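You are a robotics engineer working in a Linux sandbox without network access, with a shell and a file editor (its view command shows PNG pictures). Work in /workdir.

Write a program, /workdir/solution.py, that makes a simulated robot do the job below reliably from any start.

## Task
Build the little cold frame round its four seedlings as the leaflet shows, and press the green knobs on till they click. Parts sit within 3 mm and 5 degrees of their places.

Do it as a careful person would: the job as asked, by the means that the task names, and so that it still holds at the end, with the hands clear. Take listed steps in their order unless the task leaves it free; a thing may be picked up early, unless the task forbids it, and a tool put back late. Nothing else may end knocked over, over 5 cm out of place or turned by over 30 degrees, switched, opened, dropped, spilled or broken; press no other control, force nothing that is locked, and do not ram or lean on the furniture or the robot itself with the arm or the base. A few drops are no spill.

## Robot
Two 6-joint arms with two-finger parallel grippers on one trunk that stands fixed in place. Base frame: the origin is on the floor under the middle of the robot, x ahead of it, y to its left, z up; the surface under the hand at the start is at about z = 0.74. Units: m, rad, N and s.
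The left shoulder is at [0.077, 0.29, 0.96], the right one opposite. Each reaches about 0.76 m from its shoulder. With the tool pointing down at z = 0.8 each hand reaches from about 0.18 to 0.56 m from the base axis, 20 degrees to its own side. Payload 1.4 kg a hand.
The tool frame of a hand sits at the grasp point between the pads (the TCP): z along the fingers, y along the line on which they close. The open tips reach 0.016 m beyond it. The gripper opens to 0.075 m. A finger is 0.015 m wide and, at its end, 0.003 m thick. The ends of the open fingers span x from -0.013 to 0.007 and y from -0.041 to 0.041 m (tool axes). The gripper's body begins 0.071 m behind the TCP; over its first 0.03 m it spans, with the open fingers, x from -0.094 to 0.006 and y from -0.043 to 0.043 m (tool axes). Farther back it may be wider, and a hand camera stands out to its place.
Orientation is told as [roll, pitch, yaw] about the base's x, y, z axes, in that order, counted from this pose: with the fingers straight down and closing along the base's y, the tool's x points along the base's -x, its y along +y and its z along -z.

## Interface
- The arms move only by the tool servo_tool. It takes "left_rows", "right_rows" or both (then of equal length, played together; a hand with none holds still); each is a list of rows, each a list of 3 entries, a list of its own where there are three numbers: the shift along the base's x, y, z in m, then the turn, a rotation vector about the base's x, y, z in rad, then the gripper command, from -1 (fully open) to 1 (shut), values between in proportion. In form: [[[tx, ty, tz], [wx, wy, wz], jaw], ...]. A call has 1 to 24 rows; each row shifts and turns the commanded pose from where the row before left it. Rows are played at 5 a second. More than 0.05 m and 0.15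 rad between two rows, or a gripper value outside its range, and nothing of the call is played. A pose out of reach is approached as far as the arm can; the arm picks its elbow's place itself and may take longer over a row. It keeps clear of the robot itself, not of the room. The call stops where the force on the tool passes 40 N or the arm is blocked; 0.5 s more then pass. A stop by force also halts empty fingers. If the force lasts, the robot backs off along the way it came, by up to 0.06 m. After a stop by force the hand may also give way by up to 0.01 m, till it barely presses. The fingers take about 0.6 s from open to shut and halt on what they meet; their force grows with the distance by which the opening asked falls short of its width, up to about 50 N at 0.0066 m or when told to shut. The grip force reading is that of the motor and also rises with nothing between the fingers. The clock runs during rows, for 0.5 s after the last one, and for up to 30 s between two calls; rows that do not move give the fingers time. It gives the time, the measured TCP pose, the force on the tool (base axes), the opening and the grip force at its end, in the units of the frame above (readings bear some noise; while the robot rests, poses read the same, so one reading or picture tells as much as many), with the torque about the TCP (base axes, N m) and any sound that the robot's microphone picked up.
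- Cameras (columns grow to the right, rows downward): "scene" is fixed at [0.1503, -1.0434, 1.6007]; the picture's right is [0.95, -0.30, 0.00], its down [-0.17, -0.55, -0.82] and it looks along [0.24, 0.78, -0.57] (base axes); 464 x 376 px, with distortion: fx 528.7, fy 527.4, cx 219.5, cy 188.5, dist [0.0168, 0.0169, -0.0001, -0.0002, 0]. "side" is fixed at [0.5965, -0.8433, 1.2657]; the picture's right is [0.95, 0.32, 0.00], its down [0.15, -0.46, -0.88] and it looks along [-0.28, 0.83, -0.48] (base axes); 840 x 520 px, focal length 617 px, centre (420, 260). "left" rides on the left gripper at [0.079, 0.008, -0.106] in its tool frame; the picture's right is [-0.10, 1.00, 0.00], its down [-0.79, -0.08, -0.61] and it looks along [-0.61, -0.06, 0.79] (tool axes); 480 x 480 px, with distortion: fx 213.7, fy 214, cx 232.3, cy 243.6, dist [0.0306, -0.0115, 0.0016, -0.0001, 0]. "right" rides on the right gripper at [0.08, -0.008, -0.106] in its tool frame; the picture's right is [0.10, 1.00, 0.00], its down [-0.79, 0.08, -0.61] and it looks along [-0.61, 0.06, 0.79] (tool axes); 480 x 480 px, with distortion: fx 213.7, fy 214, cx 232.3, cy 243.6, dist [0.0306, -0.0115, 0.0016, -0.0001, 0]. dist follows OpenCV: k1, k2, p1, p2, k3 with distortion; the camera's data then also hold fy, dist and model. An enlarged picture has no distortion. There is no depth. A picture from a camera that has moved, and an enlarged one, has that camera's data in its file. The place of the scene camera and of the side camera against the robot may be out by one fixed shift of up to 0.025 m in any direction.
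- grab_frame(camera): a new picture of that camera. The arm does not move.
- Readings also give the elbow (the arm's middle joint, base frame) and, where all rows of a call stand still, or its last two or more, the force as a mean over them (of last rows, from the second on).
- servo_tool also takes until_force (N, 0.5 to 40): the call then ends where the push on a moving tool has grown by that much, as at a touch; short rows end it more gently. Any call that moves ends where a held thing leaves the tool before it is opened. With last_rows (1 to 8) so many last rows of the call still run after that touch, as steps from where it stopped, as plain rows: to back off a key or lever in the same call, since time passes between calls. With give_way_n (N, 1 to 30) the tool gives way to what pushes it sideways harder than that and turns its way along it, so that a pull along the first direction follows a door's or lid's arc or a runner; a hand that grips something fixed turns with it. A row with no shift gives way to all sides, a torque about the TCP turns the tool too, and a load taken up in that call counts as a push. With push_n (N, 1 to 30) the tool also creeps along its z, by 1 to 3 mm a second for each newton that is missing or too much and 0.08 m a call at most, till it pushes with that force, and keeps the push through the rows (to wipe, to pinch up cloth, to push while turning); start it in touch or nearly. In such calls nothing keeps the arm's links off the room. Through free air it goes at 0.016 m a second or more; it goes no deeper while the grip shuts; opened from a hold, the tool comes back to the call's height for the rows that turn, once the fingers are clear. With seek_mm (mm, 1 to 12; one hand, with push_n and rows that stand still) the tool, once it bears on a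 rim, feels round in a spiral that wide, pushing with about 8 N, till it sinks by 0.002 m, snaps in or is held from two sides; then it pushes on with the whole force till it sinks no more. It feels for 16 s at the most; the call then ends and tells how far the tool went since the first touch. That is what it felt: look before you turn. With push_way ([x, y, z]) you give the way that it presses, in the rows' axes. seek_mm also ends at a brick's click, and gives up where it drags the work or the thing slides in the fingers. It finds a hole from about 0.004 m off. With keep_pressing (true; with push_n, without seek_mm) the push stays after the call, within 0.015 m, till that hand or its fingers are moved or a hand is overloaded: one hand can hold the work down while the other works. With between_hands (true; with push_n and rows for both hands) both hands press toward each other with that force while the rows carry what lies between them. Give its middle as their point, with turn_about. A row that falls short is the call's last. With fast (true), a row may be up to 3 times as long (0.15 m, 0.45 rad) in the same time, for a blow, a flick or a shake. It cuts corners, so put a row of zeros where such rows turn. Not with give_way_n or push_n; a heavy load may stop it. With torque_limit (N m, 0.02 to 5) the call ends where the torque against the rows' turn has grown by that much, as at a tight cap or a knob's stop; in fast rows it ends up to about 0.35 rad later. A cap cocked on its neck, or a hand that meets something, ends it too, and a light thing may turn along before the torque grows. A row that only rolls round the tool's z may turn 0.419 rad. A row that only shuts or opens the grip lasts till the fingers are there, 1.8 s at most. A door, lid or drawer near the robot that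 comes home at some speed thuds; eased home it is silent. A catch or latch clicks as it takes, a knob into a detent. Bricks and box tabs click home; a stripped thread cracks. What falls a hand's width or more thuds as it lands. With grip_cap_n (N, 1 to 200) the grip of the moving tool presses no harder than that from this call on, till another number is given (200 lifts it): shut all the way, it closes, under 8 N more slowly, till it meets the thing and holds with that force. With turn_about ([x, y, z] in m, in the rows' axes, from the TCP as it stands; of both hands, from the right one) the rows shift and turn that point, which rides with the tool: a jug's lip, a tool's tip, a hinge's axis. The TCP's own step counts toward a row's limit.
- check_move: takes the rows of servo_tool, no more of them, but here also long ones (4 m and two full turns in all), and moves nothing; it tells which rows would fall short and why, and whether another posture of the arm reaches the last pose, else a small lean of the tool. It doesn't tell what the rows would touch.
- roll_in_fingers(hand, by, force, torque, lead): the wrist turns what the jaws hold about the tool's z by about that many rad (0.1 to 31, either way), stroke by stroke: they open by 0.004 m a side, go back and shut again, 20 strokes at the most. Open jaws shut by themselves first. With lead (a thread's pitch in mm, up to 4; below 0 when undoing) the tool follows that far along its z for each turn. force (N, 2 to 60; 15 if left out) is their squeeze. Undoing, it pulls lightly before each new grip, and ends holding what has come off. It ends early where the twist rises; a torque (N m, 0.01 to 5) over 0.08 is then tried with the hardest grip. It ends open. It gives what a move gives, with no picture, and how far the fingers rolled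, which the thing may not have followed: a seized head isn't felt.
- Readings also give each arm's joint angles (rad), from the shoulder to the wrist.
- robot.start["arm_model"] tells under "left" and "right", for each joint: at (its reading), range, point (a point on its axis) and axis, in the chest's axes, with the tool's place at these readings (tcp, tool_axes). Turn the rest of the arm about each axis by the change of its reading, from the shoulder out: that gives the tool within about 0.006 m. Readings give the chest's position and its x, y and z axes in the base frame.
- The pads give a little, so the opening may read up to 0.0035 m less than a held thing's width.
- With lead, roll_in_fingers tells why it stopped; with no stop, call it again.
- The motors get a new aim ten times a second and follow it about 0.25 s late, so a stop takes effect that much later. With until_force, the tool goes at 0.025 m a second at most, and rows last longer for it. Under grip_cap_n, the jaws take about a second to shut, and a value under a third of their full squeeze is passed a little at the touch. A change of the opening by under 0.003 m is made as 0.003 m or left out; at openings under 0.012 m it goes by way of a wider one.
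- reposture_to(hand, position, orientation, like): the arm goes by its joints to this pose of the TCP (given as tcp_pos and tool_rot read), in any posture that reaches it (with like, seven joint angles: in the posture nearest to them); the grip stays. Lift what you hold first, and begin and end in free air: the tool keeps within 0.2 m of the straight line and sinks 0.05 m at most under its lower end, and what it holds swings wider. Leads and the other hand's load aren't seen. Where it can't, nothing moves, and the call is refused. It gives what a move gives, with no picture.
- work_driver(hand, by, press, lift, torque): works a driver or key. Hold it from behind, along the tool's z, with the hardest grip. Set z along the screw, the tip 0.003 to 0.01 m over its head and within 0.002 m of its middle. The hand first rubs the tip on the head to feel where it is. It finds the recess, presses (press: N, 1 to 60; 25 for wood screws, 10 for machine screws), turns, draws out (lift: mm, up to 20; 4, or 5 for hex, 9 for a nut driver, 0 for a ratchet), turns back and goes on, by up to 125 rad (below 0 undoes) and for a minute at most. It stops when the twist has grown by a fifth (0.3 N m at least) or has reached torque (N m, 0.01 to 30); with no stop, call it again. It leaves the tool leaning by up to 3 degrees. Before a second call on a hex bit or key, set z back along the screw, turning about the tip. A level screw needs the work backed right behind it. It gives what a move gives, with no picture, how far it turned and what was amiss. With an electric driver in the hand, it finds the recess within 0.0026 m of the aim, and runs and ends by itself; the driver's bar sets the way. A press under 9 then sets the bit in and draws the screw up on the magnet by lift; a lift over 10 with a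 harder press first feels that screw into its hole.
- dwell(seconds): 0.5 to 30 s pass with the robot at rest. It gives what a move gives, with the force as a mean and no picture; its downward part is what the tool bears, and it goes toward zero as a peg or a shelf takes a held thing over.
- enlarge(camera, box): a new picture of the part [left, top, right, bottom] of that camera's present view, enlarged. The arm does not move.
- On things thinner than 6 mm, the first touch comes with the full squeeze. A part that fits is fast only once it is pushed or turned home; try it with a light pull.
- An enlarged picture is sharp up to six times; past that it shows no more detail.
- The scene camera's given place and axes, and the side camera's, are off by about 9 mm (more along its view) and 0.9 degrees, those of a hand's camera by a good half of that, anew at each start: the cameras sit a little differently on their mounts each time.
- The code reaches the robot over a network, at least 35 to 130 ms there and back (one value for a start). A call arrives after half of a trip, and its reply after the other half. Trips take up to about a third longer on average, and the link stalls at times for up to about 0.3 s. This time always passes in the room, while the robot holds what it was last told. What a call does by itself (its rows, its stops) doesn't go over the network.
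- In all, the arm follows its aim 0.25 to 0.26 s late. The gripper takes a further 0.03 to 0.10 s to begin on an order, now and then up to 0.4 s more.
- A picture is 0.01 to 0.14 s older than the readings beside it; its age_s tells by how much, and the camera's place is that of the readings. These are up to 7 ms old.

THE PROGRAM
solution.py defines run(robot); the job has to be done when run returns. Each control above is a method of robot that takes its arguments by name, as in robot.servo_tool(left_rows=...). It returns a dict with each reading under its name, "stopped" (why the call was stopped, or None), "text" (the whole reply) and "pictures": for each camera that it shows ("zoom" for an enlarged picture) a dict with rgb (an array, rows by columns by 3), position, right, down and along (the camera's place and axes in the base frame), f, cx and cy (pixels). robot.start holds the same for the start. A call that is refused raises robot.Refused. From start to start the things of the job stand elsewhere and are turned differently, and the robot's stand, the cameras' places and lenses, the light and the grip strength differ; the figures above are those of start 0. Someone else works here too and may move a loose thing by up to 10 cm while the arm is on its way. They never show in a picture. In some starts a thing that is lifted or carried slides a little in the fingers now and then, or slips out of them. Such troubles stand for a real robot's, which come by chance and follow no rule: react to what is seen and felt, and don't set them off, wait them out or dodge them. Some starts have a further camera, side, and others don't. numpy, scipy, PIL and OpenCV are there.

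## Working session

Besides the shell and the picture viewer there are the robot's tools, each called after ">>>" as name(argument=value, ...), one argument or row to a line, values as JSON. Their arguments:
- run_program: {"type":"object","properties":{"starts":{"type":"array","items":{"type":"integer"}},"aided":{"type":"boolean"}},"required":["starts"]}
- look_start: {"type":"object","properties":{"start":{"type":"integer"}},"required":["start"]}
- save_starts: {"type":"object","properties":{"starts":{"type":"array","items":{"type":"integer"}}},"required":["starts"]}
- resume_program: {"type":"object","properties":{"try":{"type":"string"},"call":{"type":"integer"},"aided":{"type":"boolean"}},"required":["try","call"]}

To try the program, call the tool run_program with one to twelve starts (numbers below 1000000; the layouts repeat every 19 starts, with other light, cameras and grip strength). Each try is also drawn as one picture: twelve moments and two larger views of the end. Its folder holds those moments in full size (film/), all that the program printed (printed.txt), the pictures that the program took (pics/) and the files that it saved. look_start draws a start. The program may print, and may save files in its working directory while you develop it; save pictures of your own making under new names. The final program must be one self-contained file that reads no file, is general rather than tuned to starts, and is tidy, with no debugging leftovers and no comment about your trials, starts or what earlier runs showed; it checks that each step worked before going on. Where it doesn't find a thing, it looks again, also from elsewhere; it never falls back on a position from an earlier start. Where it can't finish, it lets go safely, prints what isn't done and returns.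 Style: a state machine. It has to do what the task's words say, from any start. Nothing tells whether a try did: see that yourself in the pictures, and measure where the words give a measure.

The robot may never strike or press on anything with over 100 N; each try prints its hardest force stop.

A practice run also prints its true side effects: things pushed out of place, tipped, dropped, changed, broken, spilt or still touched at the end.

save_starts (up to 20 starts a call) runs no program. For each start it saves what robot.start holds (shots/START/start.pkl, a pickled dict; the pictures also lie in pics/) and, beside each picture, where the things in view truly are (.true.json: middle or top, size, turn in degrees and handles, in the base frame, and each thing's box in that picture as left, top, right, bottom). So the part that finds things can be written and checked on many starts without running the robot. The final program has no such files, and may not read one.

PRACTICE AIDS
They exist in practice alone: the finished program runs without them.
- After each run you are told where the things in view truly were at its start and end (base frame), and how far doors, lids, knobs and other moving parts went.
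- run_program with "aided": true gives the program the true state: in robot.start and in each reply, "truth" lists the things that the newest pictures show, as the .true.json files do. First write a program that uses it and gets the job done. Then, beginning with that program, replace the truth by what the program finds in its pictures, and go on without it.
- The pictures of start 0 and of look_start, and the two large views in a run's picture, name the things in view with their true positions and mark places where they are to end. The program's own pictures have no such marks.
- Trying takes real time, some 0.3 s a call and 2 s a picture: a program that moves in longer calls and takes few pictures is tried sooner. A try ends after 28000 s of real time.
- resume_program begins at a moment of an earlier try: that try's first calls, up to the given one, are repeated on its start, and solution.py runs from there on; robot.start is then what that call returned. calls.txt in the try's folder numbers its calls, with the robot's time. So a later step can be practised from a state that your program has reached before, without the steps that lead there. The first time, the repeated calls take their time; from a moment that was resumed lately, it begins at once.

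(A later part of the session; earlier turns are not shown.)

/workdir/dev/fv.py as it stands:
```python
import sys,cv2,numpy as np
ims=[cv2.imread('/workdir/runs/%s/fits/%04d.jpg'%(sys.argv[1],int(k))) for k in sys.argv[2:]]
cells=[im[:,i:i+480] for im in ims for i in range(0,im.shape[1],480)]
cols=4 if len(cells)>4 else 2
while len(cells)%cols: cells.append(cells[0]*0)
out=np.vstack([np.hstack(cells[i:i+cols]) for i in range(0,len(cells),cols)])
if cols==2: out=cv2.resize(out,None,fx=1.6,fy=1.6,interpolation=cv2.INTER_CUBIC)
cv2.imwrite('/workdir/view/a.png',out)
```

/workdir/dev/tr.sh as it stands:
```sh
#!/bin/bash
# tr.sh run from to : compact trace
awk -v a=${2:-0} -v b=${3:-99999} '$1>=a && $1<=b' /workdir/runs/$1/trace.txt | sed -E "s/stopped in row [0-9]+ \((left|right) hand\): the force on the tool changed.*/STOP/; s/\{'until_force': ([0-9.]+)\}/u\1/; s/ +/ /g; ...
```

```bash
cd /workdir; python dev/fv.py 021_start17 26 27 28 30; ls runs/021_start17/film runs/021_start17/pics | head -30; cat src/c_vision.py
```

```text
runs/021_start17/film:
00_0s.png
01_24s.png
02_54s.png
03_78s.png
04_103s.png
05_130s.png
06_176s.png
07_222s.png
08_277s.png
09_349s.png
10_460s.png
11_539s.png

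runs/021_start17/pics:
000_left.json
000_left.png
000_right.json
000_right.png
000_scene.json
000_scene.png
000_side.json
000_side.png
003_zoom.json
003_zoom.png
007_zoom.json
007_zoom.png
008_zoom.json
008_zoom.png
010_zoom.json
from b_shapes import *

# ----------------------------------------------------------------------------
# Vision: a colour search finds things, an edge fit measures them.
# ----------------------------------------------------------------------------

WORK_AREA = (0.18, 0.84), (-0.6, 0.68)
CELL = 4 * MM


def camera_pose(picture):
    pose = shift(*picture['position'])
    pose[:3, :3] = Rotation.from_matrix(np.transpose([picture[k] for k in ('right', 'down', 'along')])).as_matrix()
    return pose


def project(picture, pose, points):
    """Pixels and depths of points in the world, for a camera at the pose."""
    seen = carry(inverse(pose), points)
    depth = np.maximum(seen[..., 2], 0.005)
    return seen[..., :2] / depth[..., None] * picture['f'] + (picture['cx'], picture['cy']), depth


def lookup(image, pixels):
    flat = pixels.reshape(len(pixels), -1, 2).astype(np.float32)
    values = cv2.remap(image, flat, None, cv2.INTER_LINEAR, borderMode=cv2.BORDER_REPLICATE)
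    return values.reshape(pixels.shape[:-1] + image.shape[2:])


def ramp(values, low, high):
    return np.clip((values - low) / (high - low), 0, 1)


class View(Node):
    """A picture, its camera's pose, and the part of it that the robot's solids (screens) leave clear."""

    def __init__(self, picture, mount, hand=None, screens=(), table_colour=None):
        super().__init__(mount, hand)
        self.picture, self.table_colour = picture, table_colour
        self.rgb = picture['rgb'].astype(np.float32)
        self.maps = None
        self.clear = np.zeros(self.rgb.shape[:2], np.float32)
        self.clear[3:-3, 3:-3] = 1
        for corners in screens:
            pixels, depth = self.project(corners)
            if depth.max() > 0.02:
                cv2.fillConvexPoly(self.clear, cv2.convexHull(pixels.astype(np.int32)), 0)
        self.clear = cv2.erode(self.clear, np.ones((5, 5), np.uint8))

    def project(self, points):
        return project(self.picture, self.pose, points)

    def colours(self):
        """Warmth, greenness and brightness."""
        red, green, blue = np.moveaxis(np.log(cv2.GaussianBlur(self.rgb, (0, 0), 0.9) + 6), 2, 0)
        return np.dstack([red - blue, green - (red + blue) / 2, (red + green + blue) / 3])

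    def measure_table(self):
        pixels = self.project(grid(np.arange(0.25, 0.7, 0.01), np.arange(-0.45, 0.5, 0.01), [TABLE]))[0]
        colours = lookup(self.colours(), pixels)[lookup(self.clear, pixels) > 0.5]
        wood = colours[colours[:, 0] > np.percentile(colours[:, 0], 70) - 0.15]
        self.table_colour = np.median(wood, 0)

    def colour_map(self, name):
        if self.maps is None:
            warm, green, light = np.moveaxis(self.colours() - self.table_colour.astype(np.float32), 2, 0)
            cold, plant = ramp(warm, -0.1, -0.3), ramp(green, 0.13, 0.25)
            self.maps = {'pale': cold * (1 - plant) * ramp(light, -0.8, -0.4), 'dark': ramp(light, -0.25, -0.6),
                         'pine': ramp(green, 0.02, 0.055) * ramp(warm, -0.3, -0.12) * ramp(light, -0.4, -0.1) * (1 - plant),
                         'knob': plant * ramp(warm, -0.2, -0.4), 'leaf': plant * ramp(warm, -0.4, -0.2)}
        return self.maps[name]


def search(shape, views, level=TABLE, count=4):
    """Upright poses at which the shape's colour marks match the views, the best first, with their scores."""
    pad = int(max(norm(points[:, :2]).max() for _, _, points in shape.marks) / CELL) + 2
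    xs, ys = [np.arange(low - pad * CELL, high + pad * CELL, CELL) for low, high in WORK_AREA]
    plane = np.dstack([*np.meshgrid(xs, ys, indexing='ij'), np.zeros((len(xs), len(ys)))])
    layers = {}
    for name, z in {(name, z) for name, _, points in shape.marks for z in points[:, 2]}:
        total, weight = 0.0, 1e-3
        for view in views:
            pixels, depth = view.project(plane + (0, 0, level + z))
            trust = lookup(view.clear, pixels) * (0.4 / np.maximum(depth, 0.2)).astype(np.float32)
            total, weight = total + trust * lookup(view.colour_map(name), pixels), weight + trust
        layers[name, z] = total / weight
    yaws = np.arange(0, shape.symmetry, 6 * DEG) if shape.symmetry else [0.0]
    scores = np.zeros((len(yaws), len(xs) - 2 * pad, len(ys) - 2 * pad), np.float32)
    for score, yaw in zip(scores, yaws):
        for name, weight, points in shape.marks:
            for (i, j), z in zip(np.round(carry(turn('z', yaw), points)[:, :2] / CELL).astype(int) + pad, points[:, 2]):
                score += layers[name, z][i:i + score.shape[0], j:j + score.shape[1]] * (weight / len(points))
    scores /= sum(weight for _, weight, _ in shape.marks if weight > 0)
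    found, apart = [], int(min(shape.radius, 0.04) / CELL) + 1
    for _ in range(count):
        k, i, j = np.unravel_index(scores.argmax(), scores.shape)
        found.append((shift(xs[i + pad], ys[j + pad], level) @ turn('z', yaws[k]), float(scores[k, i, j])))
        scores[:, max(i - apart, 0):i + apart, max(j - apart, 0):j + apart] = -1
    return found


def spread(x=0.0, y=0.0, z=0.0, roll=0.0, pitch=0.0, yaw=0.0, about=None):
    """How far a pose may be off (mm and degrees), along and about the axes of a frame in the thing."""
    sizes = np.array([x * MM, y * MM, z * MM, roll * DEG, pitch * DEG, yaw * DEG])
    axes, pivot = (np.eye(3), np.zeros(3)) if about is None else (about[:3, :3], about[:3, 3])
    columns = np.block([[axes, np.cross(pivot, axes.T).T], [np.zeros((3, 3)), axes]])
    return (columns * sizes)[:, sizes > 0]


def visible_edges(thing, view, others):
    """The thing's edge samples that nothing hides in the view."""
    eye = view.pose[:3, 3]
    own_eye = carry(inverse(thing.pose), eye[None])[0]
    edges = thing.shape.edges_from(own_eye)
    edges = edges[~thing.shape.opaque.hides(edges[:, :3], own_eye, -0.25 * MM)]
    places = carry(thing.pose, edges[:, :3])
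    shown = lookup(view.clear, view.project(places)[0]) > 0.5
    rays = unit(places - eye)
    for other in others:
        centre = other.middle() - eye
        near = shown & (norm(np.cross(rays, centre)) < other.shape.radius + 0.002)
        if other is not thing and near.any():
            shown[near] = ~other.hides(places[near] - 0.002 * rays[near], eye)
    return edges[shown]


class Probe:
    """The edges that a view shows across a thing's edge samples, and how a change of pose moves the samples."""

    def __init__(self, thing, view, edges):
        local = inverse(view.pose) @ thing.pose
        points, along = carry(local, edges[:, :3]), edges[:, 3:6] @ local[:3, :3].T
        depth, focal = np.maximum(points[:, 2:], 0.005), view.picture['f']
        flat = points[:, :2] / depth
        self.tangent = unit(along[:, :2] - flat * along[:, 2:])
        self.normal = self.tangent[:, ::-1] * (1, -1)
        self.pixels = flat * focal + (view.picture['cx'], view.picture['cy'])
        self.pull = np.hstack([self.normal, -(self.normal * flat).sum(1, keepdims=True)]) * focal / depth
        self.thing, self.view, self.points, self.tints = thing, view, points, edges[:, 6:]

    def jacobian(self, node):
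        local = inverse(node.pose) @ self.view.pose
        pull = self.pull @ local[:3, :3].T * (self.thing.rides_on(node) - self.view.rides_on(node))
        return np.hstack([pull, np.cross(carry(local, self.points), pull)])

    def scan(self, half):
        """Offsets (pixels) of the edges within half a width, and their strengths from 0 to 1."""
        offsets = np.arange(-half - 1, half + 1.01, 0.5)
        across = self.pixels[:, None] + offsets[:, None] * self.normal[:, None]
        profile = sum(lookup(self.view.rgb, across + k * self.tangent[:, None]) for k in (-1.5, -0.5, 0.5, 1.5)) / 4
        slope = profile[:, 2:] - profile[:, :-2]
        size = norm(slope) * (np.einsum('nkc,nc->nk', slope, self.tints) >= 0)
        size = cv2.GaussianBlur(size, (5, 1), 1.0)
        before, middle, after = size[:, :-2], size[:, 1:-1], size[:, 2:]
        peak = (middle > before) & (middle >= after)
        exact = offsets[2:-2] + peak * 0.25 * (before - after) / np.minimum(before - 2 * middle + after, -1e-6)
        contrast = middle / (profile[:, 2:-2].mean(2) + 40)
        return exact, peak * ramp(contrast, 0.015, 0.1)


def attract(jacobian, trust, offsets, strengths, start, steps, widths):
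    """Draws each of the trial steps toward the nearest edges. Gives the best one, and how well each sample lies on an edge."""
    rows, middle = np.arange(len(jacobian)), (offsets.shape[1] - 1) / 2
    pairs = (jacobian[:, :, None] * jacobian[:, None]).reshape(len(rows), -1)
    for width in widths:
        bell = np.exp(-0.5 * (np.arange(-int(6 * width), int(6 * width) + 1) / (2 * width)) ** 2)[None]
        pull, aim = [cv2.filter2D(table, -1, bell, borderType=cv2.BORDER_CONSTANT)
                     for table in (strengths.astype(float), strengths * offsets)]
        for _ in range(3):
            bins = np.round(2 * steps @ jacobian.T + middle).astype(int).clip(0, offsets.shape[1] - 1)
            support = pull[rows, bins].clip(1e-6, None)
            weights = support / (support + 0.3) * trust / (0.35 * width) ** 2
            normal = (weights @ pairs).reshape(len(steps), len(start), -1) + np.eye(len(start))
            slope = (weights * aim[rows, bins] / support) @ jacobian - start
            steps = np.linalg.solve(normal, slope[..., None])[..., 0]
    best = (support.clip(0, 1) @ trust - 0.08 * norm(steps + start) ** 2).argmax()
    return steps[best], support[best].clip(0, 1)


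def fit(freedoms, things, views, others=()):
    """Moves nodes within their freedoms till the things' edges match the views. Gives each thing's matching share."""
    owners = np.repeat(range(len(freedoms)), [freedom.shape[1] for freedom in freedoms.values()])
    amounts, random = np.zeros(len(owners)), np.random.default_rng(0)
    for boldness, count in ((1.0, 100), (0.2, 20), (0.0, 1)):
        seen = [(thing, view, visible_edges(thing, view, others)) for thing in things for view in views]
        probes = [Probe(*sighting) for sighting in seen if len(sighting[2]) >= 8]
        if not probes:
            return np.zeros(len(things))
        jacobian = np.block([[probe.jacobian(node) @ freedom for node, freedom in freedoms.items()] for probe in probes])
        sizes = np.array([len(probe.pixels) for probe in probes])
        doubt = min(boldness * np.percentile(norm(jacobian), 80), 25.0)
        offsets, strengths = [np.vstack(part) for part in zip(*[probe.scan(int(2.5 * doubt) + 4) for probe in probes])]
        trust, step = np.repeat(20 / np.maximum(sizes, 60), sizes), 0 * amounts
        widths = np.geomspace(max(doubt / 4, 1.0), 1.0 if boldness else 0.7, 3)
        for owner in range(len(freedoms) if boldness else 1):
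            steps = np.where(owners == owner, random.normal(0, 1.1 * boldness, (count, len(owners))), step)
            steps[0] = step
            step, support = attract(jacobian, trust, offsets, strengths, amounts, steps, widths)
        for owner, (node, freedom) in enumerate(freedoms.items()):
            node.offset = node.offset @ twist(freedom @ step[owners == owner])
        amounts += step
    sampled = np.repeat([things.index(probe.thing) for probe in probes], sizes)
    return np.bincount(sampled, support, len(things)) / np.bincount(sampled, None, len(things)).clip(40, None)


def groove_signs(post, view, others):
    """For each side of the post: above 0 where the view shows a dark groove, below 0 where it shows none."""
    signs, eye = np.zeros(4), view.pose[:3, 3]
    for side, (spots, axis) in itertools.product(range(4), ((grid([11], [0], range(15, 90, 10)), 0),
                                                             (grid((8, 9, 10), [0], [POST_HEIGHT]), 2))):
        pose = post.pose @ turn('z', side * 90 * DEG)
        points = carry(pose, np.vstack([spots + (0, y, 0) for y in (0, -7, 7)]) * MM)
        rays, pixels = unit(eye - points), view.project(points)[0]
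        shown = (rays @ pose[:3, axis] > 0.3) & (lookup(view.clear, pixels) > 0.5)
        for other in others:
            shown &= ~other.hides(points + 0.003 * rays, eye)
        shown = shown.reshape(3, -1).all(0)
        middle, *flanks = np.log(lookup(view.rgb, pixels).sum(1) + 10).reshape(3, -1)
        if shown.sum() > 1:
            signs[side] += np.clip(np.median((np.min(flanks, 0) - middle)[shown]) / 0.3 - 1, -1, 1)
    return signs
```

View /workdir/view/a.png

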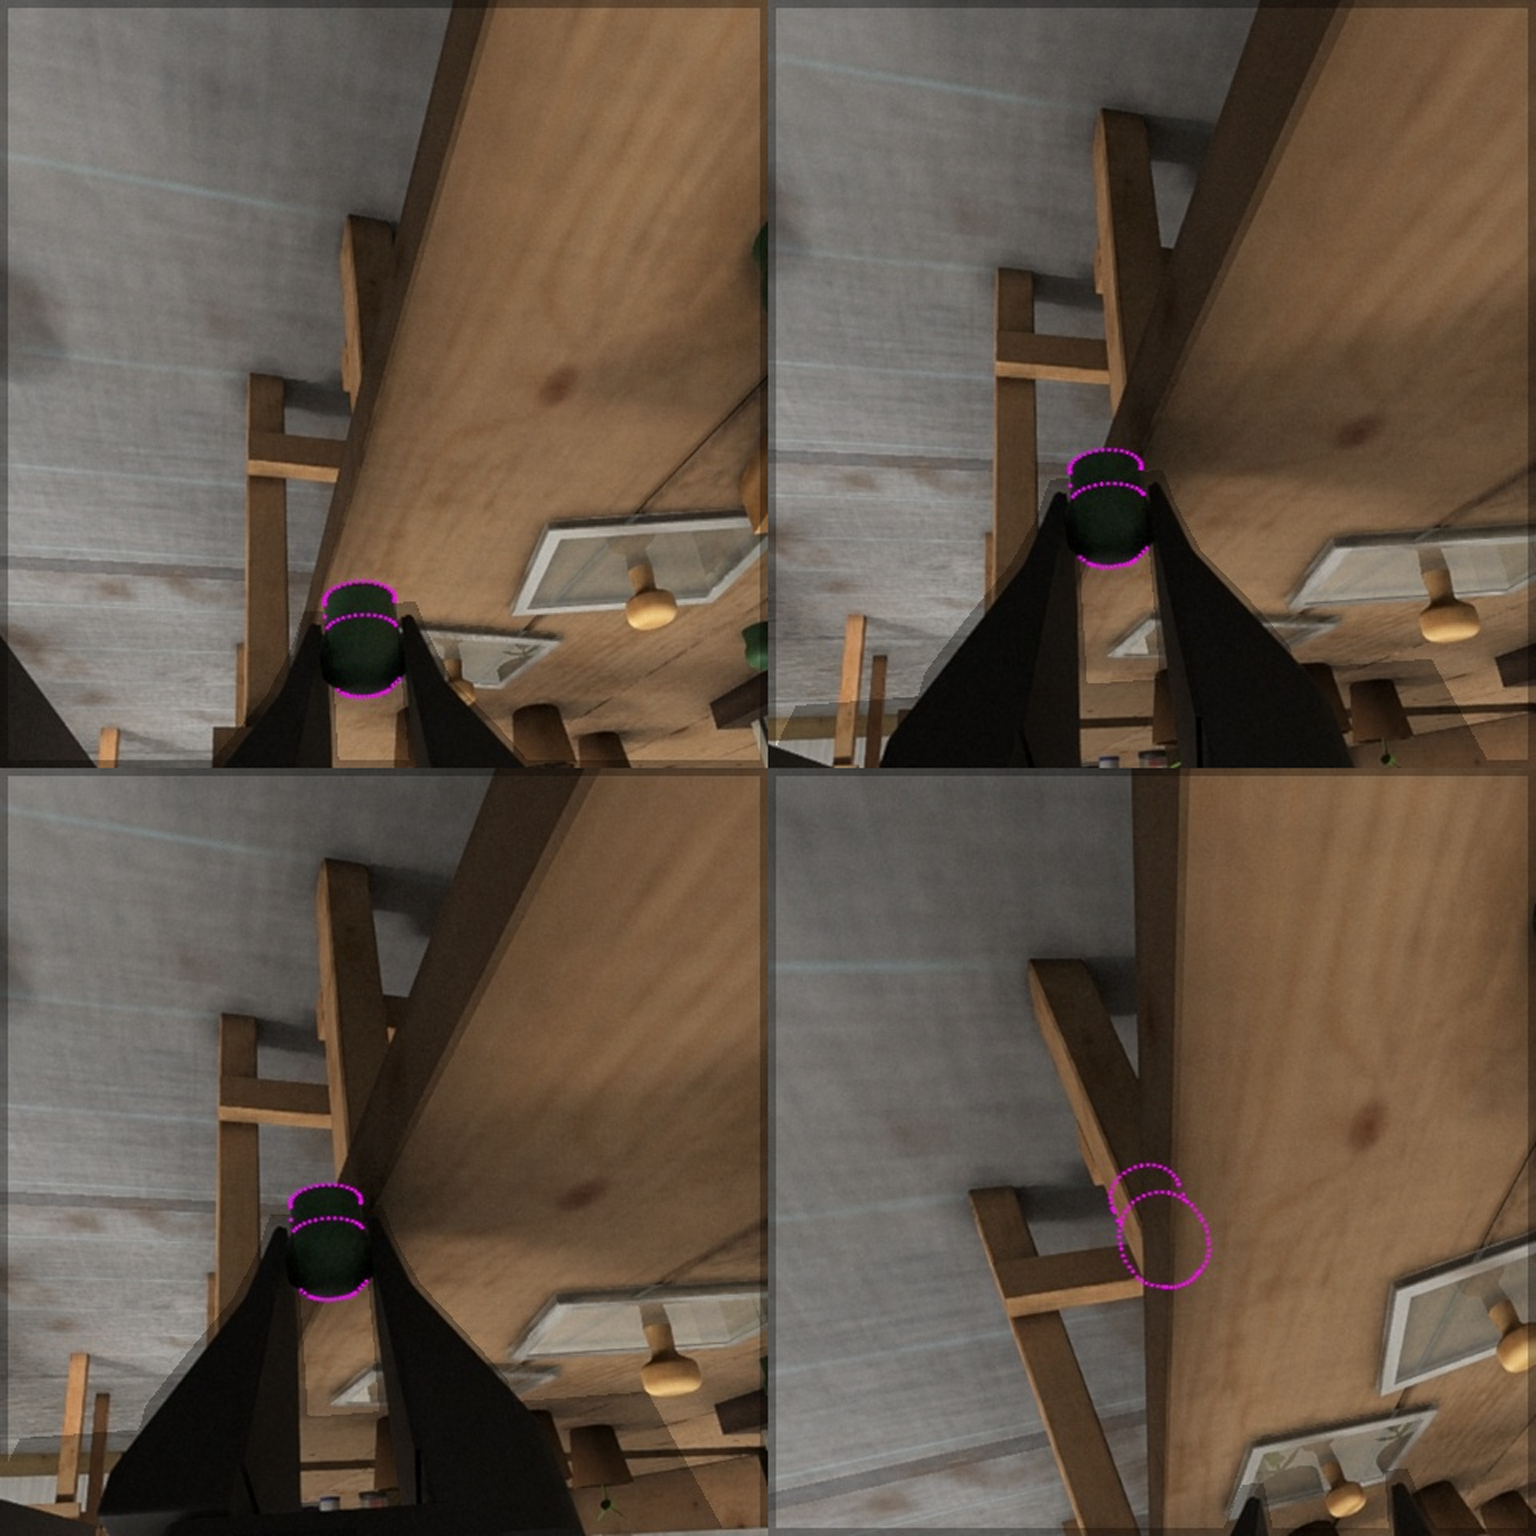

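```bash
cd /workdir; for s in 16 17 18 19 20 21 22 23 24 25 26 27; do echo "== $s"; grep -E "heard|left the tool|TROUBLE" runs/021_start$s/trace.txt | grep -v "'snap'" | sed -E "s/ +/ /g" | cut -c1-210 | head -12; done
```

```text
== 16
 541 559.8 TROUBLE the frame is not where it should be
== 17
 98 134.5 l 1 rows {} at [267.3, -49.8, 758.5] F [-0.2, 0.7, 0.7] w 28.1 g 0.1 [('heard', 'thud')]
 102 137.0 TROUBLE the knob is not where it should be
 126 169.5 TROUBLE a knob is not to be seen
 152 208.4 TROUBLE a knob is not to be seen
 182 249.1 TROUBLE a knob is not to be seen
 212 289.8 TROUBLE a knob is not to be seen
 242 331.0 TROUBLE a knob is not to be seen
 272 372.1 TROUBLE a knob is not to be seen
 302 413.8 TROUBLE a knob is not to be seen
 332 455.7 TROUBLE a knob is not to be seen
 362 497.1 TROUBLE a knob is not to be seen
 392 538.8 TROUBLE a knob is not to be seen
== 18
 578 609.2 TROUBLE the long pane is not in its place
 657 694.1 TROUBLE the long pane is not in its place
 692 745.5 TROUBLE the long pane is not where it should be
 734 798.7 TROUBLE the long pane is not where it should be
 773 848.4 TROUBLE the long pane is not where it should be
 812 899.3 TROUBLE the long pane is not where it should be
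 851 952.7 TROUBLE the long pane is not where it should be
 893 1005.7 TROUBLE the long pane is not where it should be
 932 1056.2 TROUBLE the long pane is not where it should be
 971 1107.8 TROUBLE the long pane is not where it should be
1013 1160.9 TROUBLE the long pane is not where it should be
== 19
 96 131.8 r 14 rows {} at [504.5, -336.0, 920.0] F [-2.5, -0.1, -0.7] w 29.5 g 0.1 stopped in row 5 (right hand): the held thing left the tool; the commanded 
 96 131.8 TROUBLE the right arm was stopped on its way: stopped in row 5 (right hand): the held thing left the tool; the commanded pose is now the measured one
 225 265.6 TROUBLE no grasp gets a pot to its place
 256 311.6 TROUBLE no grasp gets a pot to its place
 291 359.6 TROUBLE no grasp gets a pot to its place
 326 407.0 TROUBLE no grasp gets a pot to its place
 361 454.4 TROUBLE no grasp gets a pot to its place
 396 502.3 TROUBLE no grasp gets a pot to its place
 431 549.6 TROUBLE no grasp gets a pot to its place
 466 596.8 TROUBLE no grasp gets a pot to its place
 501 644.0 TROUBLE no grasp gets a pot to its place
 536 691.8 TROUBLE no grasp gets a pot to its place
== 20
== 21
== 22
== 23
 40 54.2 TROUBLE the arms are not calibrated
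 914 887.4 TROUBLE the knob does not click
1011 979.7 l 3 rows {} at [393.4, 14.8, 893.7] F [-1.7, 1.6, 10.5] w 20.2 g 50.8 stopped in row 3 (left hand): the force on the tool passed its limit at 42 ['stops so far: 1, the hardest at 42 N', ('heard', 'po
1012 981.3 TROUBLE the knob does not click
1014 982.3 TROUBLE the knob can not be brought to its place as it is held
1046 1010.4 TROUBLE the knob does not click
1048 1011.4 TROUBLE the knob can not be brought to its place as it is held
1078 1040.3 TROUBLE the knob does not click
1080 1041.2 TROUBLE the knob can not be brought to its place as it is held
1107 1063.5 TROUBLE the knob does not click
1109 1064.4 TROUBLE the knob can not be brought to its place as it is held
1133 1085.4 TROUBLE the knob does not click
== 24
 69 104.3 r 3 rows {} at [303.1, -35.6, 831.0] F [0.0, -0.3, -0.8] w 0.0 g 44.6 stopped in row 3 (right hand): the held thing left the tool; the commanded 
 69 104.3 TROUBLE the knob is not where it should be
 183 239.6 TROUBLE the knob is not where it should be
 220 291.2 TROUBLE the knob is not where it should be
 300 378.4 TROUBLE the pot is not where it should be
 916 837.7 TROUBLE the short pane does not go in
 963 871.8 TROUBLE the short pane is not where it should be
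1004 929.9 TROUBLE the short pane is not where it should be
1050 987.5 TROUBLE the short pane is not where it should be
1090 1045.4 TROUBLE the short pane is not where it should be
1130 1103.5 TROUBLE the short pane is not where it should be
1170 1160.9 TROUBLE the short pane is not where it should be
== 25
 68 103.1 TROUBLE the knob is not where it should be
== 26
 339 405.3 TROUBLE the short pane is not in its place
 822 871.9 TROUBLE the knob does not go in
 824 873.2 TROUBLE the knob can not be brought to its place as it is held
 826 874.5 TROUBLE the knob can not be brought to its place as it is held
 828 875.5 TROUBLE the knob can not be brought to its place as it is held
 830 876.5 TROUBLE the knob can not be brought to its place as it is held
 832 877.6 TROUBLE the knob can not be brought to its place as it is held
 834 878.7 TROUBLE the knob can not be brought to its place as it is held
 836 879.7 TROUBLE the knob can not be brought to its place as it is held
 838 880.7 TROUBLE the knob can not be brought to its place as it is held
 840 881.7 TROUBLE the knob can not be brought to its place as it is held
== 27
```

```bash
cd /workdir; W=170 bash dev/tr.sh 021_start24 58 72;  W=170 bash dev/tr.sh 021_start24 95 310 | grep -v -E "check_rack|find_again| rows u"
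```

```text
58 fit 1 find_again base [0.61] base 0.9/0.2
58 fit 2 find_again base [0.62] base 1.0/0.5
58 fit 3 find_again base [0.26] base 16.1/0.6
58 fit 4 find_again base [0.24] base 12.7/0.3
58 spot leaflet [[667.0, -65.0]]
58 spot frame [[305.0, 226.0]]
58 spot post rack [[528.0, -268.0]]
58 spot pane rack [[517.0, 236.0]]
58 spot lid [[424.0, -246.0], [297.0, -225.0]]
58 spot pot [[265.0, -122.0], [306.0, -465.0], [557.0, -80.0], [549.0, -484.0]]
58 spot knob [[247.0, -19.0], [293.0, -50.0], [445.0, 116.0], [595.0, -20.0]]
60 fit 5 check_rack post rack [0.77] post 10.1/0.3
60 fit 6 check_rack post rack [0.77] post 0.1/0.0
60 fit 7 check_rack post [0.82] post 0.6/0.7
60 fit 8 check_rack post [0.62] post 0.2/0.8
60 fit 9 check_rack post [0.9] post 0.1/0.9
60 fit 10 check_rack post [0.82] post 0.6/0.8
62 fit 11 check_rack pane rack [0.53] pane 17.7/0.6
62 fit 12 check_rack pane rack [0.54] pane 0.0/0.0
62 fit 13 check_rack short pane [0.55] short 0.2/1.6
62 fit 14 check_rack short pane [0.59] short 0.1/1.7
62 fit 15 check_rack long pane [0.64] long 0.5/1.9
62 fit 16 check_rack long pane [0.52] long 0.6/2.1
62 STATE choose
62 STATE grasp right knob [293.26 -49.52 740. ] to [ 420. -360. 740.] tilt 0
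64 fit 17 sight knob [0.77] hand 2.7/0.5 knob 3.7/0.2
65 r 4 rows u12 at [304.2, -33.7, 764.9] F [-0.3, 1.7, 1.1] w 38.1 g 0.0 
66 r 1 rows u12 at [303.5, -34.1, 764.5] F [0.1, 0.7, -0.6] w 38.1 g 0.1 
67 fit 18 sight knob [0.49] hand 2.1/0.4 knob 0.5/0.0
68 r 1 rows {'grip_cap_n': 200} at [303.4, -34.0, 764.4] F [-0.6, 0.1, 0.6] w 19.9 g 58.5 
69 r 3 rows {} at [303.1, -35.6, 831.0] F [0.0, -0.3, -0.8] w 0.0 g 44.6 stopped in row 3 (right hand): the held thing left the tool; the commanded 
69 STATE carry
69 TROUBLE the knob is not where it should be
69 STATE recover
70 r 1 rows {} at [303.2, -35.6, 830.7] F [0.8, -0.1, 0.5] w 38.1 g 0.2 
71 STATE choose
71 STATE survey
97 STATE choose
97 STATE grasp left knob [445.37 116.32 740. ] to [420. 420. 740.] tilt 30
99 fit 43 sight knob [0.44] hand 2.3/0.4 knob 1.9/0.2
104 fit 44 sight knob [0.5] hand 2.1/0.5 knob 1.0/0.0
109 fit 45 sight knob [0.52] hand 1.5/0.4 knob 0.6/0.0
110 l 1 rows {'grip_cap_n': 200} at [463.5, 105.2, 772.7] F [0.4, -1.0, -0.7] w 19.9 g 57.9 
111 STATE carry
112 fit 46 carry knob [0.48] knob 0.1/2.4
113 STATE insert
114 fit 47 measure knob [0.74] knob 0.2/1.8
114 off [-0.82 -0.93 71.39] [ 1.31 -0.62 -0.66] miss 1.2
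116 fit 48 measure knob [0.45] knob 0.6/0.6
116 off [-0.18 0.86 1.82] [-0.13 0.78 0.07] miss 0.9
118 fit 49 measure knob [0.58] knob 0.3/1.4
118 off [-0.27 1.57 -0.38] [-1.36 1.25 0.13] miss 1.6
118 STATE release
119 l 1 rows {} at [444.2, 417.3, 769.2] F [0.0, 0.4, 0.3] w 28.0 g 0.0 
120 STATE verify
121 fit 50 measure knob [0.72] hand 1.3/0.1 knob 1.0/1.4
121 off [ 0.57 0.54 -0.59] [-0.7 1.26 0. ] miss 0.8
121 STATE choose
121 STATE grasp left knob [594.5 -19.63 740. ] to [480. 420. 740.] tilt 40
123 fit 51 sight knob [0.64] hand 2.1/0.4 knob 8.0/0.2
128 fit 52 sight knob [0.61] hand 0.8/0.3 knob 0.6/0.0
133 fit 53 sight knob [0.53] hand 0.3/0.6 knob 0.6/0.0
136 fit 54 sight knob [0.52] hand 1.1/0.3 knob 1.3/0.0
137 l 1 rows {'grip_cap_n': 200} at [615.7, -37.0, 785.6] F [0.9, -0.4, -0.4] w 19.9 g 57.7 
138 STATE carry
139 fit 55 carry knob [0.69] knob 1.6/0.6
140 STATE insert
141 fit 56 measure knob [0.63] knob 3.4/1.3
141 off [ 2.24 1.26 70.12] [-0.34 1.61 -0.01] miss 2.6
143 fit 57 measure knob [0.52] knob 1.9/0.2
143 off [-1.46 0.1 4.83] [ 0. 0.06 -0.05] miss 1.5
145 fit 58 measure knob [0.59] knob 0.7/1.0
145 off [1.91 0.64 1.23] [ 0.09 0.01 -0.05] miss 2.0
145 STATE release
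146 l 1 rows {} at [498.3, 423.9, 777.0] F [-0.5, -0.6, 0.7] w 28.0 g 0.0 
147 STATE verify
148 fit 59 measure knob [0.73] hand 3.0/0.3 knob 1.6/0.4
148 off [ 1.4 0.64 -0.26] [ 0.34 0.12 -0. ] miss 1.5
148 STATE choose
148 STATE grasp left pot [ 265.35 -122.32 740. ] to [452. 16. 752.] tilt 20
151 fit 60 sight pot [0.75] hand 0.5/0.6 pot 1.4/0.3
156 fit 61 sight pot [0.76] hand 1.2/0.2 pot 1.2/0.0
159 fit 62 sight pot [0.75] hand 1.5/0.1 pot 0.7/0.0
160 l 1 rows {'grip_cap_n': 10} at [270.6, -149.4, 799.6] F [0.0, 0.0, 1.3] w 44.2 g 13.9 
161 STATE carry
162 fit 63 carry pot [0.75] pot 1.8/1.8
164 STATE insert
166 fit 64 measure pot [0.75 0.95] base 2.5/0.0 hand 2.7/0.3 hand 1.4/0.2 pot 0.8/0.5
166 off [ 2.49 1.02 82. ] [-0.16 -0.32 -0.33] miss 2.7
170 fit 65 measure pot [0.69 0.88] base 1.2/0.0 hand 2.1/0.3 hand 1.4/0.3 pot 1.4/1.7
170 off [ 0.12 0.21 11.64] [1.8 1.45 0.16] miss 0.2
174 fit 66 measure pot [0.82 0.92] base 0.6/0.1 hand 2.3/0.1 hand 1.2/0.2 pot 0.4/0.5
174 off [ 0.95 -0.72 0.67] [1.17 1.07 0.16] miss 1.2
174 STATE release
175 l 1 rows {} at [467.8, -6.9, 805.6] F [0.1, 0.4, 1.7] w 52.1 g 0.0 
176 STATE verify
178 fit 67 measure pot [0.87 0.94] base 0.2/0.0 hand 0.6/0.2 hand 0.3/0.0 pot 1.3/0.1
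178 off [ 0.99 -0.81 0.26] [-0.06 0.11 -0. ] miss 1.3
178 STATE choose
178 STATE grasp right knob [286.5 -88.17 740. ] to [ 420. -360. 740.] tilt 0
180 fit 68 sight knob [0.21] hand 0.6/0.3 knob 2.2/0.2
183 fit 69 sight knob [0.28] hand 0.5/0.2 hand 1.0/0.4 knob 1.7/0.1
183 TROUBLE the knob is not where it should be
183 STATE recover
184 r 1 rows {} at [299.1, -75.6, 837.4] F [-0.9, -0.6, -0.6] w 38.1 g 0.1 
185 STATE choose
185 STATE survey
211 spot knob [[247.0, -19.0], [421.0, 421.0], [481.0, 421.0], [295.0, -89.0]]
215 STATE choose
215 STATE grasp right knob [295.14 -89.36 740. ] to [ 420. -360. 740.] tilt 0
217 fit 94 sight knob [0.23] hand 2.1/0.4 knob 8.2/0.1
220 fit 95 sight knob [0.15] hand 2.3/0.3 hand 1.0/0.4 knob 5.7/0.3
220 TROUBLE the knob is not where it should be
220 STATE recover
221 r 1 rows {} at [307.6, -78.1, 836.6] F [0.0, 0.8, -0.3] w 38.1 g 0.2 
222 STATE choose
222 STATE survey
252 spot knob [[247.0, -19.0], [421.0, 421.0], [481.0, 421.0], [287.0, -88.0]]
256 STATE choose
256 STATE grasp right pot [ 306.39 -464.54 740. ] to [452. -68. 752.] tilt 20
258 fit 120 sight pot [0.75] hand 1.6/0.6 pot 0.3/0.3
263 fit 121 sight pot [0.77] hand 1.1/0.3 pot 0.5/0.0
264 r 1 rows {'grip_cap_n': 10} at [315.6, -476.0, 788.1] F [0.5, 0.1, -0.2] w 44.2 g 22.4 
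265 STATE carry
266 fit 122 carry pot [0.76] pot 2.2/1.7
268 STATE insert
270 fit 123 measure pot [0.7 0.97] base 1.6/0.1 hand 2.8/0.3 hand 3.2/0.2 pot 0.5/2.3
270 off [-2.58 1.81 80.68] [-1.42 1.79 0.46] miss 3.2
276 fit 124 measure pot [0.61 0.93] base 0.4/0.1 hand 0.5/0.1 hand 0.6/0.3 pot 1.3/0.7
276 off [ 1.42 -2.1 9.9 ] [-0.19 -0.64 -0.21] miss 2.5
282 fit 125 measure pot [0.67 0.92] base 0.2/0.1 hand 0.8/0.2 hand 0.9/0.0 pot 1.4/0.8
282 off [-0.08 0.49 16.17] [ 0.39 0.67 -0.03] miss 0.5
287 fit 126 measure pot [0.7 0.92] base 0.1/0.0 hand 0.1/0.0 hand 0.4/0.2 pot 0.0/0.1
287 off [-0.5 0.62 12.29] [0.08 0.08 0.05] miss 0.8
291 fit 127 measure pot [0.77 0.91] base 0.3/0.1 hand 0.3/0.1 hand 0.6/0.2 pot 1.3/0.2
291 off [-0.68 0.98 0.1 ] [-0. 0.22 0.13] miss 1.2
291 STATE release
292 r 1 rows {} at [466.8, -60.2, 803.3] F [-1.5, 0.0, 1.1] w 52.4 g 0.0 
293 STATE verify
295 fit 128 measure pot [0.87 0.95] base 0.3/0.0 hand 0.4/0.1 hand 0.9/0.3 pot 1.1/0.1
295 off [-0.67 0.86 0.14] [-0.02 0.12 0. ] miss 1.1
295 STATE choose
295 STATE grasp right pot [ 549.2 -484.16 740. ] to [390. 14. 752.] tilt 20
297 fit 129 sight pot [0.08] hand 0.1/0.1 pot 0.7/0.0
300 fit 130 sight pot [0.08] hand 1.1/0.2 hand 1.7/0.5 pot 1.0/0.2
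300 TROUBLE the pot is not where it should be
300 STATE recover
301 r 1 rows {} at [565.0, -489.6, 853.3] F [-1.0, 0.8, 0.7] w 62.2 g 0.1 
302 STATE choose
302 STATE survey
```

```bash
cd /workdir; grep -E "STATE grasp|TROUBLE" runs/021_start18/trace.txt | sed -E "s/ +/ /g" | cut -c1-120 | head -24; W=170 bash dev/tr.sh 021_start18 535 660 | grep -v -E "check_rack|find_again"
```

```text
 62 90.0 STATE grasp left knob [299.69 210.82 740. ] to [300. 60. 740.] tilt 0
 92 122.3 STATE grasp left pot [ 334.5 -239.76 740. ] to [462. 210. 752.] tilt 40
 119 155.6 STATE grasp left knob [589.33 164.46 740. ] to [270. 0. 740.] tilt 30
 142 186.3 STATE grasp left pot [ 424.72 -132.52 740. ] to [408. 196. 752.] tilt 30
 179 220.1 STATE grasp right pot [ 556.45 -307.37 740. ] to [428. 115. 752.] tilt 30
 210 254.7 STATE grasp right pot [ 686.08 -210.71 740. ] to [484. 131. 752.] tilt 50
 239 285.4 STATE grasp right post [ 521.92 -139.48 758.84] to [360. 241. 762.] tilt 50
 285 328.7 STATE grasp right post [ 518.61 -195.93 758.64] to [402. 60. 762.] tilt 20
 309 354.8 STATE grasp left post [404.63 55.26 762.09] to [486. 271. 762.] tilt 10
 348 393.3 STATE grasp left post [533.02 -26.47 758.56] to [531. 87. 762.] tilt 40
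 380 426.1 STATE grasp right post [527.08 -83.44 758.5 ] to [405. 53. 762.] tilt 30
 425 467.3 STATE grasp left short pane [469.66 418.09 744.87] to [472. 444. 745.] tilt 10
 438 485.0 STATE grasp left short pane [471.13 440.62 745.54] to [468. 71. 762.] tilt 20
 474 522.4 STATE grasp left short pane [509.18 423.79 745.04] to [422. 254. 762.] tilt 20
 543 574.0 STATE grasp left long pane [585.73 402.2 745.01] to [510. 178. 762.] tilt 30
 578 609.2 TROUBLE the long pane is not in its place
 604 651.0 STATE grasp left long pane [503.48 174.38 762.05] to [507. 176. 762.] tilt 20
 657 694.1 TROUBLE the long pane is not in its place
 687 739.1 STATE grasp left long pane [508.06 173.93 761.59] to [510. 177. 762.] tilt 30
 692 745.5 TROUBLE the long pane is not where it should be
 726 789.7 STATE grasp left long pane [507.86 174.69 761.59] to [509. 178. 762.] tilt 40
 734 798.7 TROUBLE the long pane is not where it should be
 768 842.0 STATE grasp left long pane [507.34 173.89 761.63] to [509. 178. 762.] tilt 20
 773 848.4 TROUBLE the long pane is not where it should be
535 fit 142 measure short pane [0.53 0.92 0.81 0. 0.84 0.76] base 0.1/0.0 hand 0.8/0.2 hand 0.1/0.0 short 0.3/0.3
535 off [ 0.83 0.57 95.47] [ 0.11 -0.17 0.04] miss 1.0
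536 l 1 rows u8 at [418.9, 262.2, 928.6] F [0.4, -0.6, 0.0] w 3.0 g 58.0 
537 l 3 rows u8 at [419.8, 261.6, 843.3] F [-0.2, 0.6, 4.4] w 3.0 g 57.7 
539 fit 143 measure short pane [0.54 0.89 0.79 0. 0.81 0.81] base 0.9/0.1 hand 1.9/0.2 hand 0.5/0.2 short 0.3/0.2
539 off [ 0.02 0.69 -0.1 ] [ 0.28 -0.03 -0.07] miss 0.8
539 STATE release
540 l 1 rows {} at [419.9, 261.5, 843.7] F [0.7, -0.6, 0.6] w 10.0 g 0.0 
541 STATE verify
543 fit 144 measure short pane [0.57 0.9 0.81 0. 0.83 0.8 ] base 0.1/0.0 hand 0.4/0.2 hand 0.2/0.0 short 0.6/0.2
543 off [-0.09 0.48 -0.29] [-0.13 0.09 -0.12] miss 0.6
543 STATE choose
543 STATE grasp left long pane [585.73 402.2 745.01] to [510. 178. 762.] tilt 30
545 fit 145 sight long pane [0.62 0.79] pane 0.7/0.2 hand 1.7/0.1 long 0.7/0.2
546 l 3 rows u12 at [579.2, 409.5, 827.4] F [0.9, 0.4, 0.2] w 20.0 g 0.1 
547 l 1 rows u12 at [579.4, 408.4, 826.6] F [-2.0, -0.6, 0.8] w 20.0 g 0.1 
548 l 1 rows u12 at [581.5, 409.4, 825.3] F [2.6, 0.6, 0.2] w 20.0 g 0.0 
549 fit 146 sight long pane [0.51 0.79] pane 0.1/0.1 hand 1.2/0.2 long 0.2/0.2
550 l 1 rows {'grip_cap_n': 200} at [581.2, 409.5, 823.6] F [1.5, -0.1, 0.9] w 3.2 g 58.2 
551 STATE carry
552 fit 147 carry long pane [0.56] long 3.5/0.8
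554 STATE insert
556 fit 148 measure long pane [0.57 0.87 0.77 0.84 0. 0.72] base 2.3/0.1 hand 1.7/0.3 hand 1.9/0.4 long 1.2/0.5
556 off [ 3.68 3.9 126.99] [-0.32 -0.34 0.75] miss 6.4
557 l 1 rows u10 at [505.2, 187.4, 964.3] F [-1.2, 0.6, -1.4] w 3.2 g 58.1 
558 l 1 rows u10 at [504.3, 186.1, 964.2] F [0.3, 0.7, 0.5] w 3.2 g 57.9 
559 l 1 rows u10 at [504.4, 185.4, 962.9] F [-2.3, 0.0, 0.3] w 3.2 g 57.6 
560 l 1 rows u10 at [503.7, 186.3, 960.9] F [2.4, -0.7, 1.4] w 3.2 g 58.4 
562 fit 149 measure long pane [0.55 0.86 0.78 0.86 0. 0.74] base 0.4/0.0 hand 0.5/0.3 hand 0.4/0.0 long 0.2/0.0
562 off [ -1.9 -0.86 122.94] [ 0.01 0.26 -0.05] miss 2.2
563 l 1 rows u10 at [506.5, 186.4, 964.9] F [-2.7, 1.0, -1.6] w 3.2 g 58.6 
564 l 1 rows u10 at [505.2, 187.1, 963.0] F [0.4, -0.2, 0.3] w 3.2 g 57.8 
566 fit 150 measure long pane [0.56 0.87 0.75 0.84 0. 0.75] base 0.5/0.1 hand 0.7/0.2 hand 0.4/0.1 long 0.3/0.1
566 off [ -0.26 -1.11 125.56] [-0. -0.1 -0.02] miss 1.2
567 l 3 rows u10 at [503.6, 189.2, 931.2] F [2.1, -0.5, -0.7] w 3.2 g 58.0 
568 l 1 rows u10 at [505.9, 188.3, 932.6] F [-2.8, 0.1, -0.9] w 3.2 g 57.9 
570 fit 151 measure long pane [0.58 0.85 0.75 0.87 0. 0.73] base 0.4/0.1 hand 1.3/0.2 hand 0.4/0.0 long 0.4/0.2
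570 off [ 0.37 -0.15 95.5 ] [ 0.11 -0.04 0.2 ] miss 0.7
571 l 1 rows u8 at [504.6, 188.7, 922.7] F [0.6, -0.3, 1.2] w 3.2 g 57.8 
572 l 3 rows u8 at [505.8, 190.0, 836.5] F [-0.5, 0.6, 4.7] w 3.2 g 58.4 
574 fit 152 measure long pane [0.49 0.7 0.76 0.83 0. 0.76] base 0.6/0.0 hand 2.9/0.3 hand 0.9/0.0 long 0.3/0.2
574 off [ 0.43 0.82 -0.36] [ 0.2 -0.12 0.25] miss 1.2
574 STATE release
575 l 1 rows {} at [505.9, 189.5, 837.1] F [-0.7, 0.3, 1.0] w 10.0 g 0.0 
576 STATE verify
578 fit 153 measure long pane [0.57 0.74 0.78 0.83 0. 0.73] base 0.9/0.2 hand 0.6/0.3 hand 0.6/0.2 long 4.1/2.8
578 off [-3.84 -1.3 0.05] [-0.79 2.7 -0.09] miss 4.2
578 TROUBLE the long pane is not in its place
578 STATE recover
579 l 1 rows {} at [505.3, 186.3, 893.5] F [1.3, 0.0, 1.1] w 20.0 g 0.0 
580 STATE choose
580 STATE survey
604 STATE choose
604 STATE grasp left long pane [503.48 174.38 762.05] to [507. 176. 762.] tilt 20
606 fit 169 sight long pane [0.81 0.79 0.82 0.85 0. 0.91] base 1.7/0.1 hand 2.1/0.3 long 1.8/0.7
607 l 3 rows u12 at [494.0, 210.2, 843.8] F [-0.7, -0.5, 1.3] w 20.0 g 0.0 
608 l 1 rows u12 at [495.7, 209.6, 840.3] F [2.1, 0.2, -0.5] w 20.0 g 0.0 
609 l 1 rows u12 at [495.9, 210.6, 839.8] F [-0.9, 0.0, 0.5] w 20.0 g 0.0 
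610 l 1 rows u12 at [496.8, 210.1, 840.8] F [-1.4, -0.1, -1.3] w 20.0 g 0.2 
611 fit 170 sight long pane [0.66 0.83 0.31 0.72 0. 0.83] base 1.2/0.1 hand 1.9/0.2 long 0.1/0.2
612 l 1 rows u12 at [497.0, 211.0, 842.2] F [1.4, 0.6, -0.3] w 20.0 g 0.1 
613 l 1 rows u12 at [496.8, 210.6, 842.7] F [1.4, -0.1, -0.2] w 20.0 g 0.1 
614 l 1 rows u12 at [496.5, 211.0, 842.4] F [1.5, 0.5, -0.1] w 20.0 g 0.0 
615 fit 171 sight long pane [0.65 0.78 0.34 0.75 0. 0.81] base 0.2/0.0 hand 1.2/0.2 long 0.2/0.2
616 l 1 rows {'grip_cap_n': 200} at [497.3, 211.7, 843.4] F [-0.2, 0.3, -0.5] w 3.2 g 58.2 
617 STATE carry
618 fit 172 carry long pane [0.62] long 4.2/2.3
620 STATE insert
622 fit 173 measure long pane [0.57 0.89 0.17 0.8 0.79 0.16] base 0.8/0.3 hand 1.0/0.3 hand 1.8/0.3 long 5.9/2.6
622 off [ -2.78 -0.62 124.85] [ 2.05 0.86 -0.07] miss 3.0
623 l 1 rows u10 at [500.0, 214.2, 967.3] F [3.6, 0.0, 0.2] w 3.2 g 58.1 
624 l 1 rows u10 at [502.0, 212.8, 968.1] F [2.5, 0.1, 1.2] w 3.2 g 58.5 
625 l 1 rows u10 at [502.3, 213.8, 967.8] F [-0.7, -0.4, -1.3] w 3.2 g 57.8 
626 l 1 rows u10 at [502.4, 213.8, 967.8] F [0.9, 0.1, -0.2] w 3.2 g 57.7 
628 fit 174 measure long pane [0.56 0.86 0.16 0.84 0.74 0.17] base 0.8/0.1 hand 0.8/0.2 hand 0.7/0.1 long 0.1/0.2
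628 off [ 0.88 0.84 124.65] [ 0.04 -0.02 0.03] miss 1.3
629 l 3 rows u10 at [500.4, 212.5, 939.2] F [2.5, -0.7, 0.9] w 3.2 g 58.1 
630 l 1 rows u10 at [500.4, 213.0, 938.7] F [1.7, 0.4, -0.4] w 3.2 g 58.1 
631 l 1 rows u10 at [502.6, 213.6, 940.2] F [-2.4, 0.5, -0.7] w 3.2 g 58.2 
632 l 1 rows u10 at [502.3, 213.7, 939.6] F [-0.9, 0.6, -0.2] w 3.2 g 57.8 
634 fit 175 measure long pane [0.58 0.85 0.14 0.83 0.76 0.2 ] base 0.5/0.1 hand 1.0/0.4 hand 0.6/0.2 long 1.3/0.4
634 off [ 1.3 1.44 96.91] [-0.4 -0.14 -0.28] miss 2.3
635 l 1 rows u10 at [500.4, 212.0, 938.4] F [2.1, 0.2, 0.2] w 3.2 g 58.0 
636 l 1 rows u10 at [499.3, 212.1, 936.7] F [0.9, 0.4, 0.2] w 3.2 g 57.7 
637 l 1 rows u10 at [500.6, 210.8, 937.1] F [-2.5, 0.8, -0.9] w 3.2 g 58.1 
638 l 1 rows u10 at [501.1, 211.9, 937.1] F [-2.0, 0.4, -1.0] w 3.2 g 57.7 
640 fit 176 measure long pane [0.59 0.8 0.15 0.8 0.71 0.2 ] base 0.8/0.1 hand 0.9/0.7 hand 0.7/0.1 long 1.1/0.2
640 off [ 0.37 1.19 94.18] [0.03 0.49 0.38] miss 1.6
641 l 1 rows u10 at [500.2, 212.0, 935.8] F [2.3, 0.1, 0.7] w 3.2 g 58.1 
642 l 1 rows u10 at [500.0, 210.7, 936.8] F [2.8, 0.4, 0.6] w 3.2 g 58.6 
644 fit 177 measure long pane [0.6 0.8 0.16 0.81 0.67 0.2 ] base 1.0/0.2 hand 1.1/0.6 hand 1.0/0.2 long 0.9/0.3
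644 off [ 0.29 0.99 93.22] [ 0.29 -0.22 0.34] miss 1.4
645 l 1 rows u10 at [501.7, 210.5, 941.1] F [-1.8, 0.8, -1.6] w 3.2 g 57.9 
646 l 1 rows u10 at [500.0, 211.1, 938.6] F [2.2, -0.5, -0.3] w 3.2 g 58.0 
647 l 1 rows u10 at [500.2, 210.1, 939.0] F [-2.1, 0.3, -0.5] w 3.2 g 58.2 
649 fit 178 measure long pane [0.61 0.81 0.15 0.83 0.72 0.21] base 0.5/0.1 hand 0.7/0.5 hand 0.5/0.1 long 0.3/0.1
649 off [ 0.13 0.29 95.72] [ 0.02 0.05 -0.15] miss 0.5
650 l 1 rows u8 at [498.9, 210.4, 927.4] F [2.5, 0.2, -0.6] w 3.2 g 57.7 
651 l 3 rows u8 at [498.9, 211.2, 842.6] F [-0.5, 0.3, 0.6] w 3.2 g 57.9 
653 fit 179 measure long pane [0.49 0.85 0.12 0.91 0. 0.25] base 1.7/0.2 hand 2.7/0.3 hand 1.2/0.2 long 0.9/0.2
653 off [-2.35 -0.63 0.22] [-0.01 -0.59 0.04] miss 2.5
653 STATE release
654 l 1 rows {} at [498.3, 211.1, 840.9] F [0.5, 0.3, 0.6] w 10.0 g 0.0 
655 STATE verify
657 fit 180 measure long pane [0.42 0.67 0.18 0.88 0. 0.16] base 0.2/0.0 hand 0.4/0.1 hand 0.4/0.1 long 3.6/2.7
657 off [-1.51 -3.21 -0.41] [ 1.31 2.31 -0.37] miss 3.9
657 TROUBLE the long pane is not in its place
657 STATE recover
658 l 1 rows {} at [500.6, 209.8, 898.8] F [1.5, -0.4, -0.2] w 20.0 g 0.1 
659 STATE choose
659 STATE survey
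```

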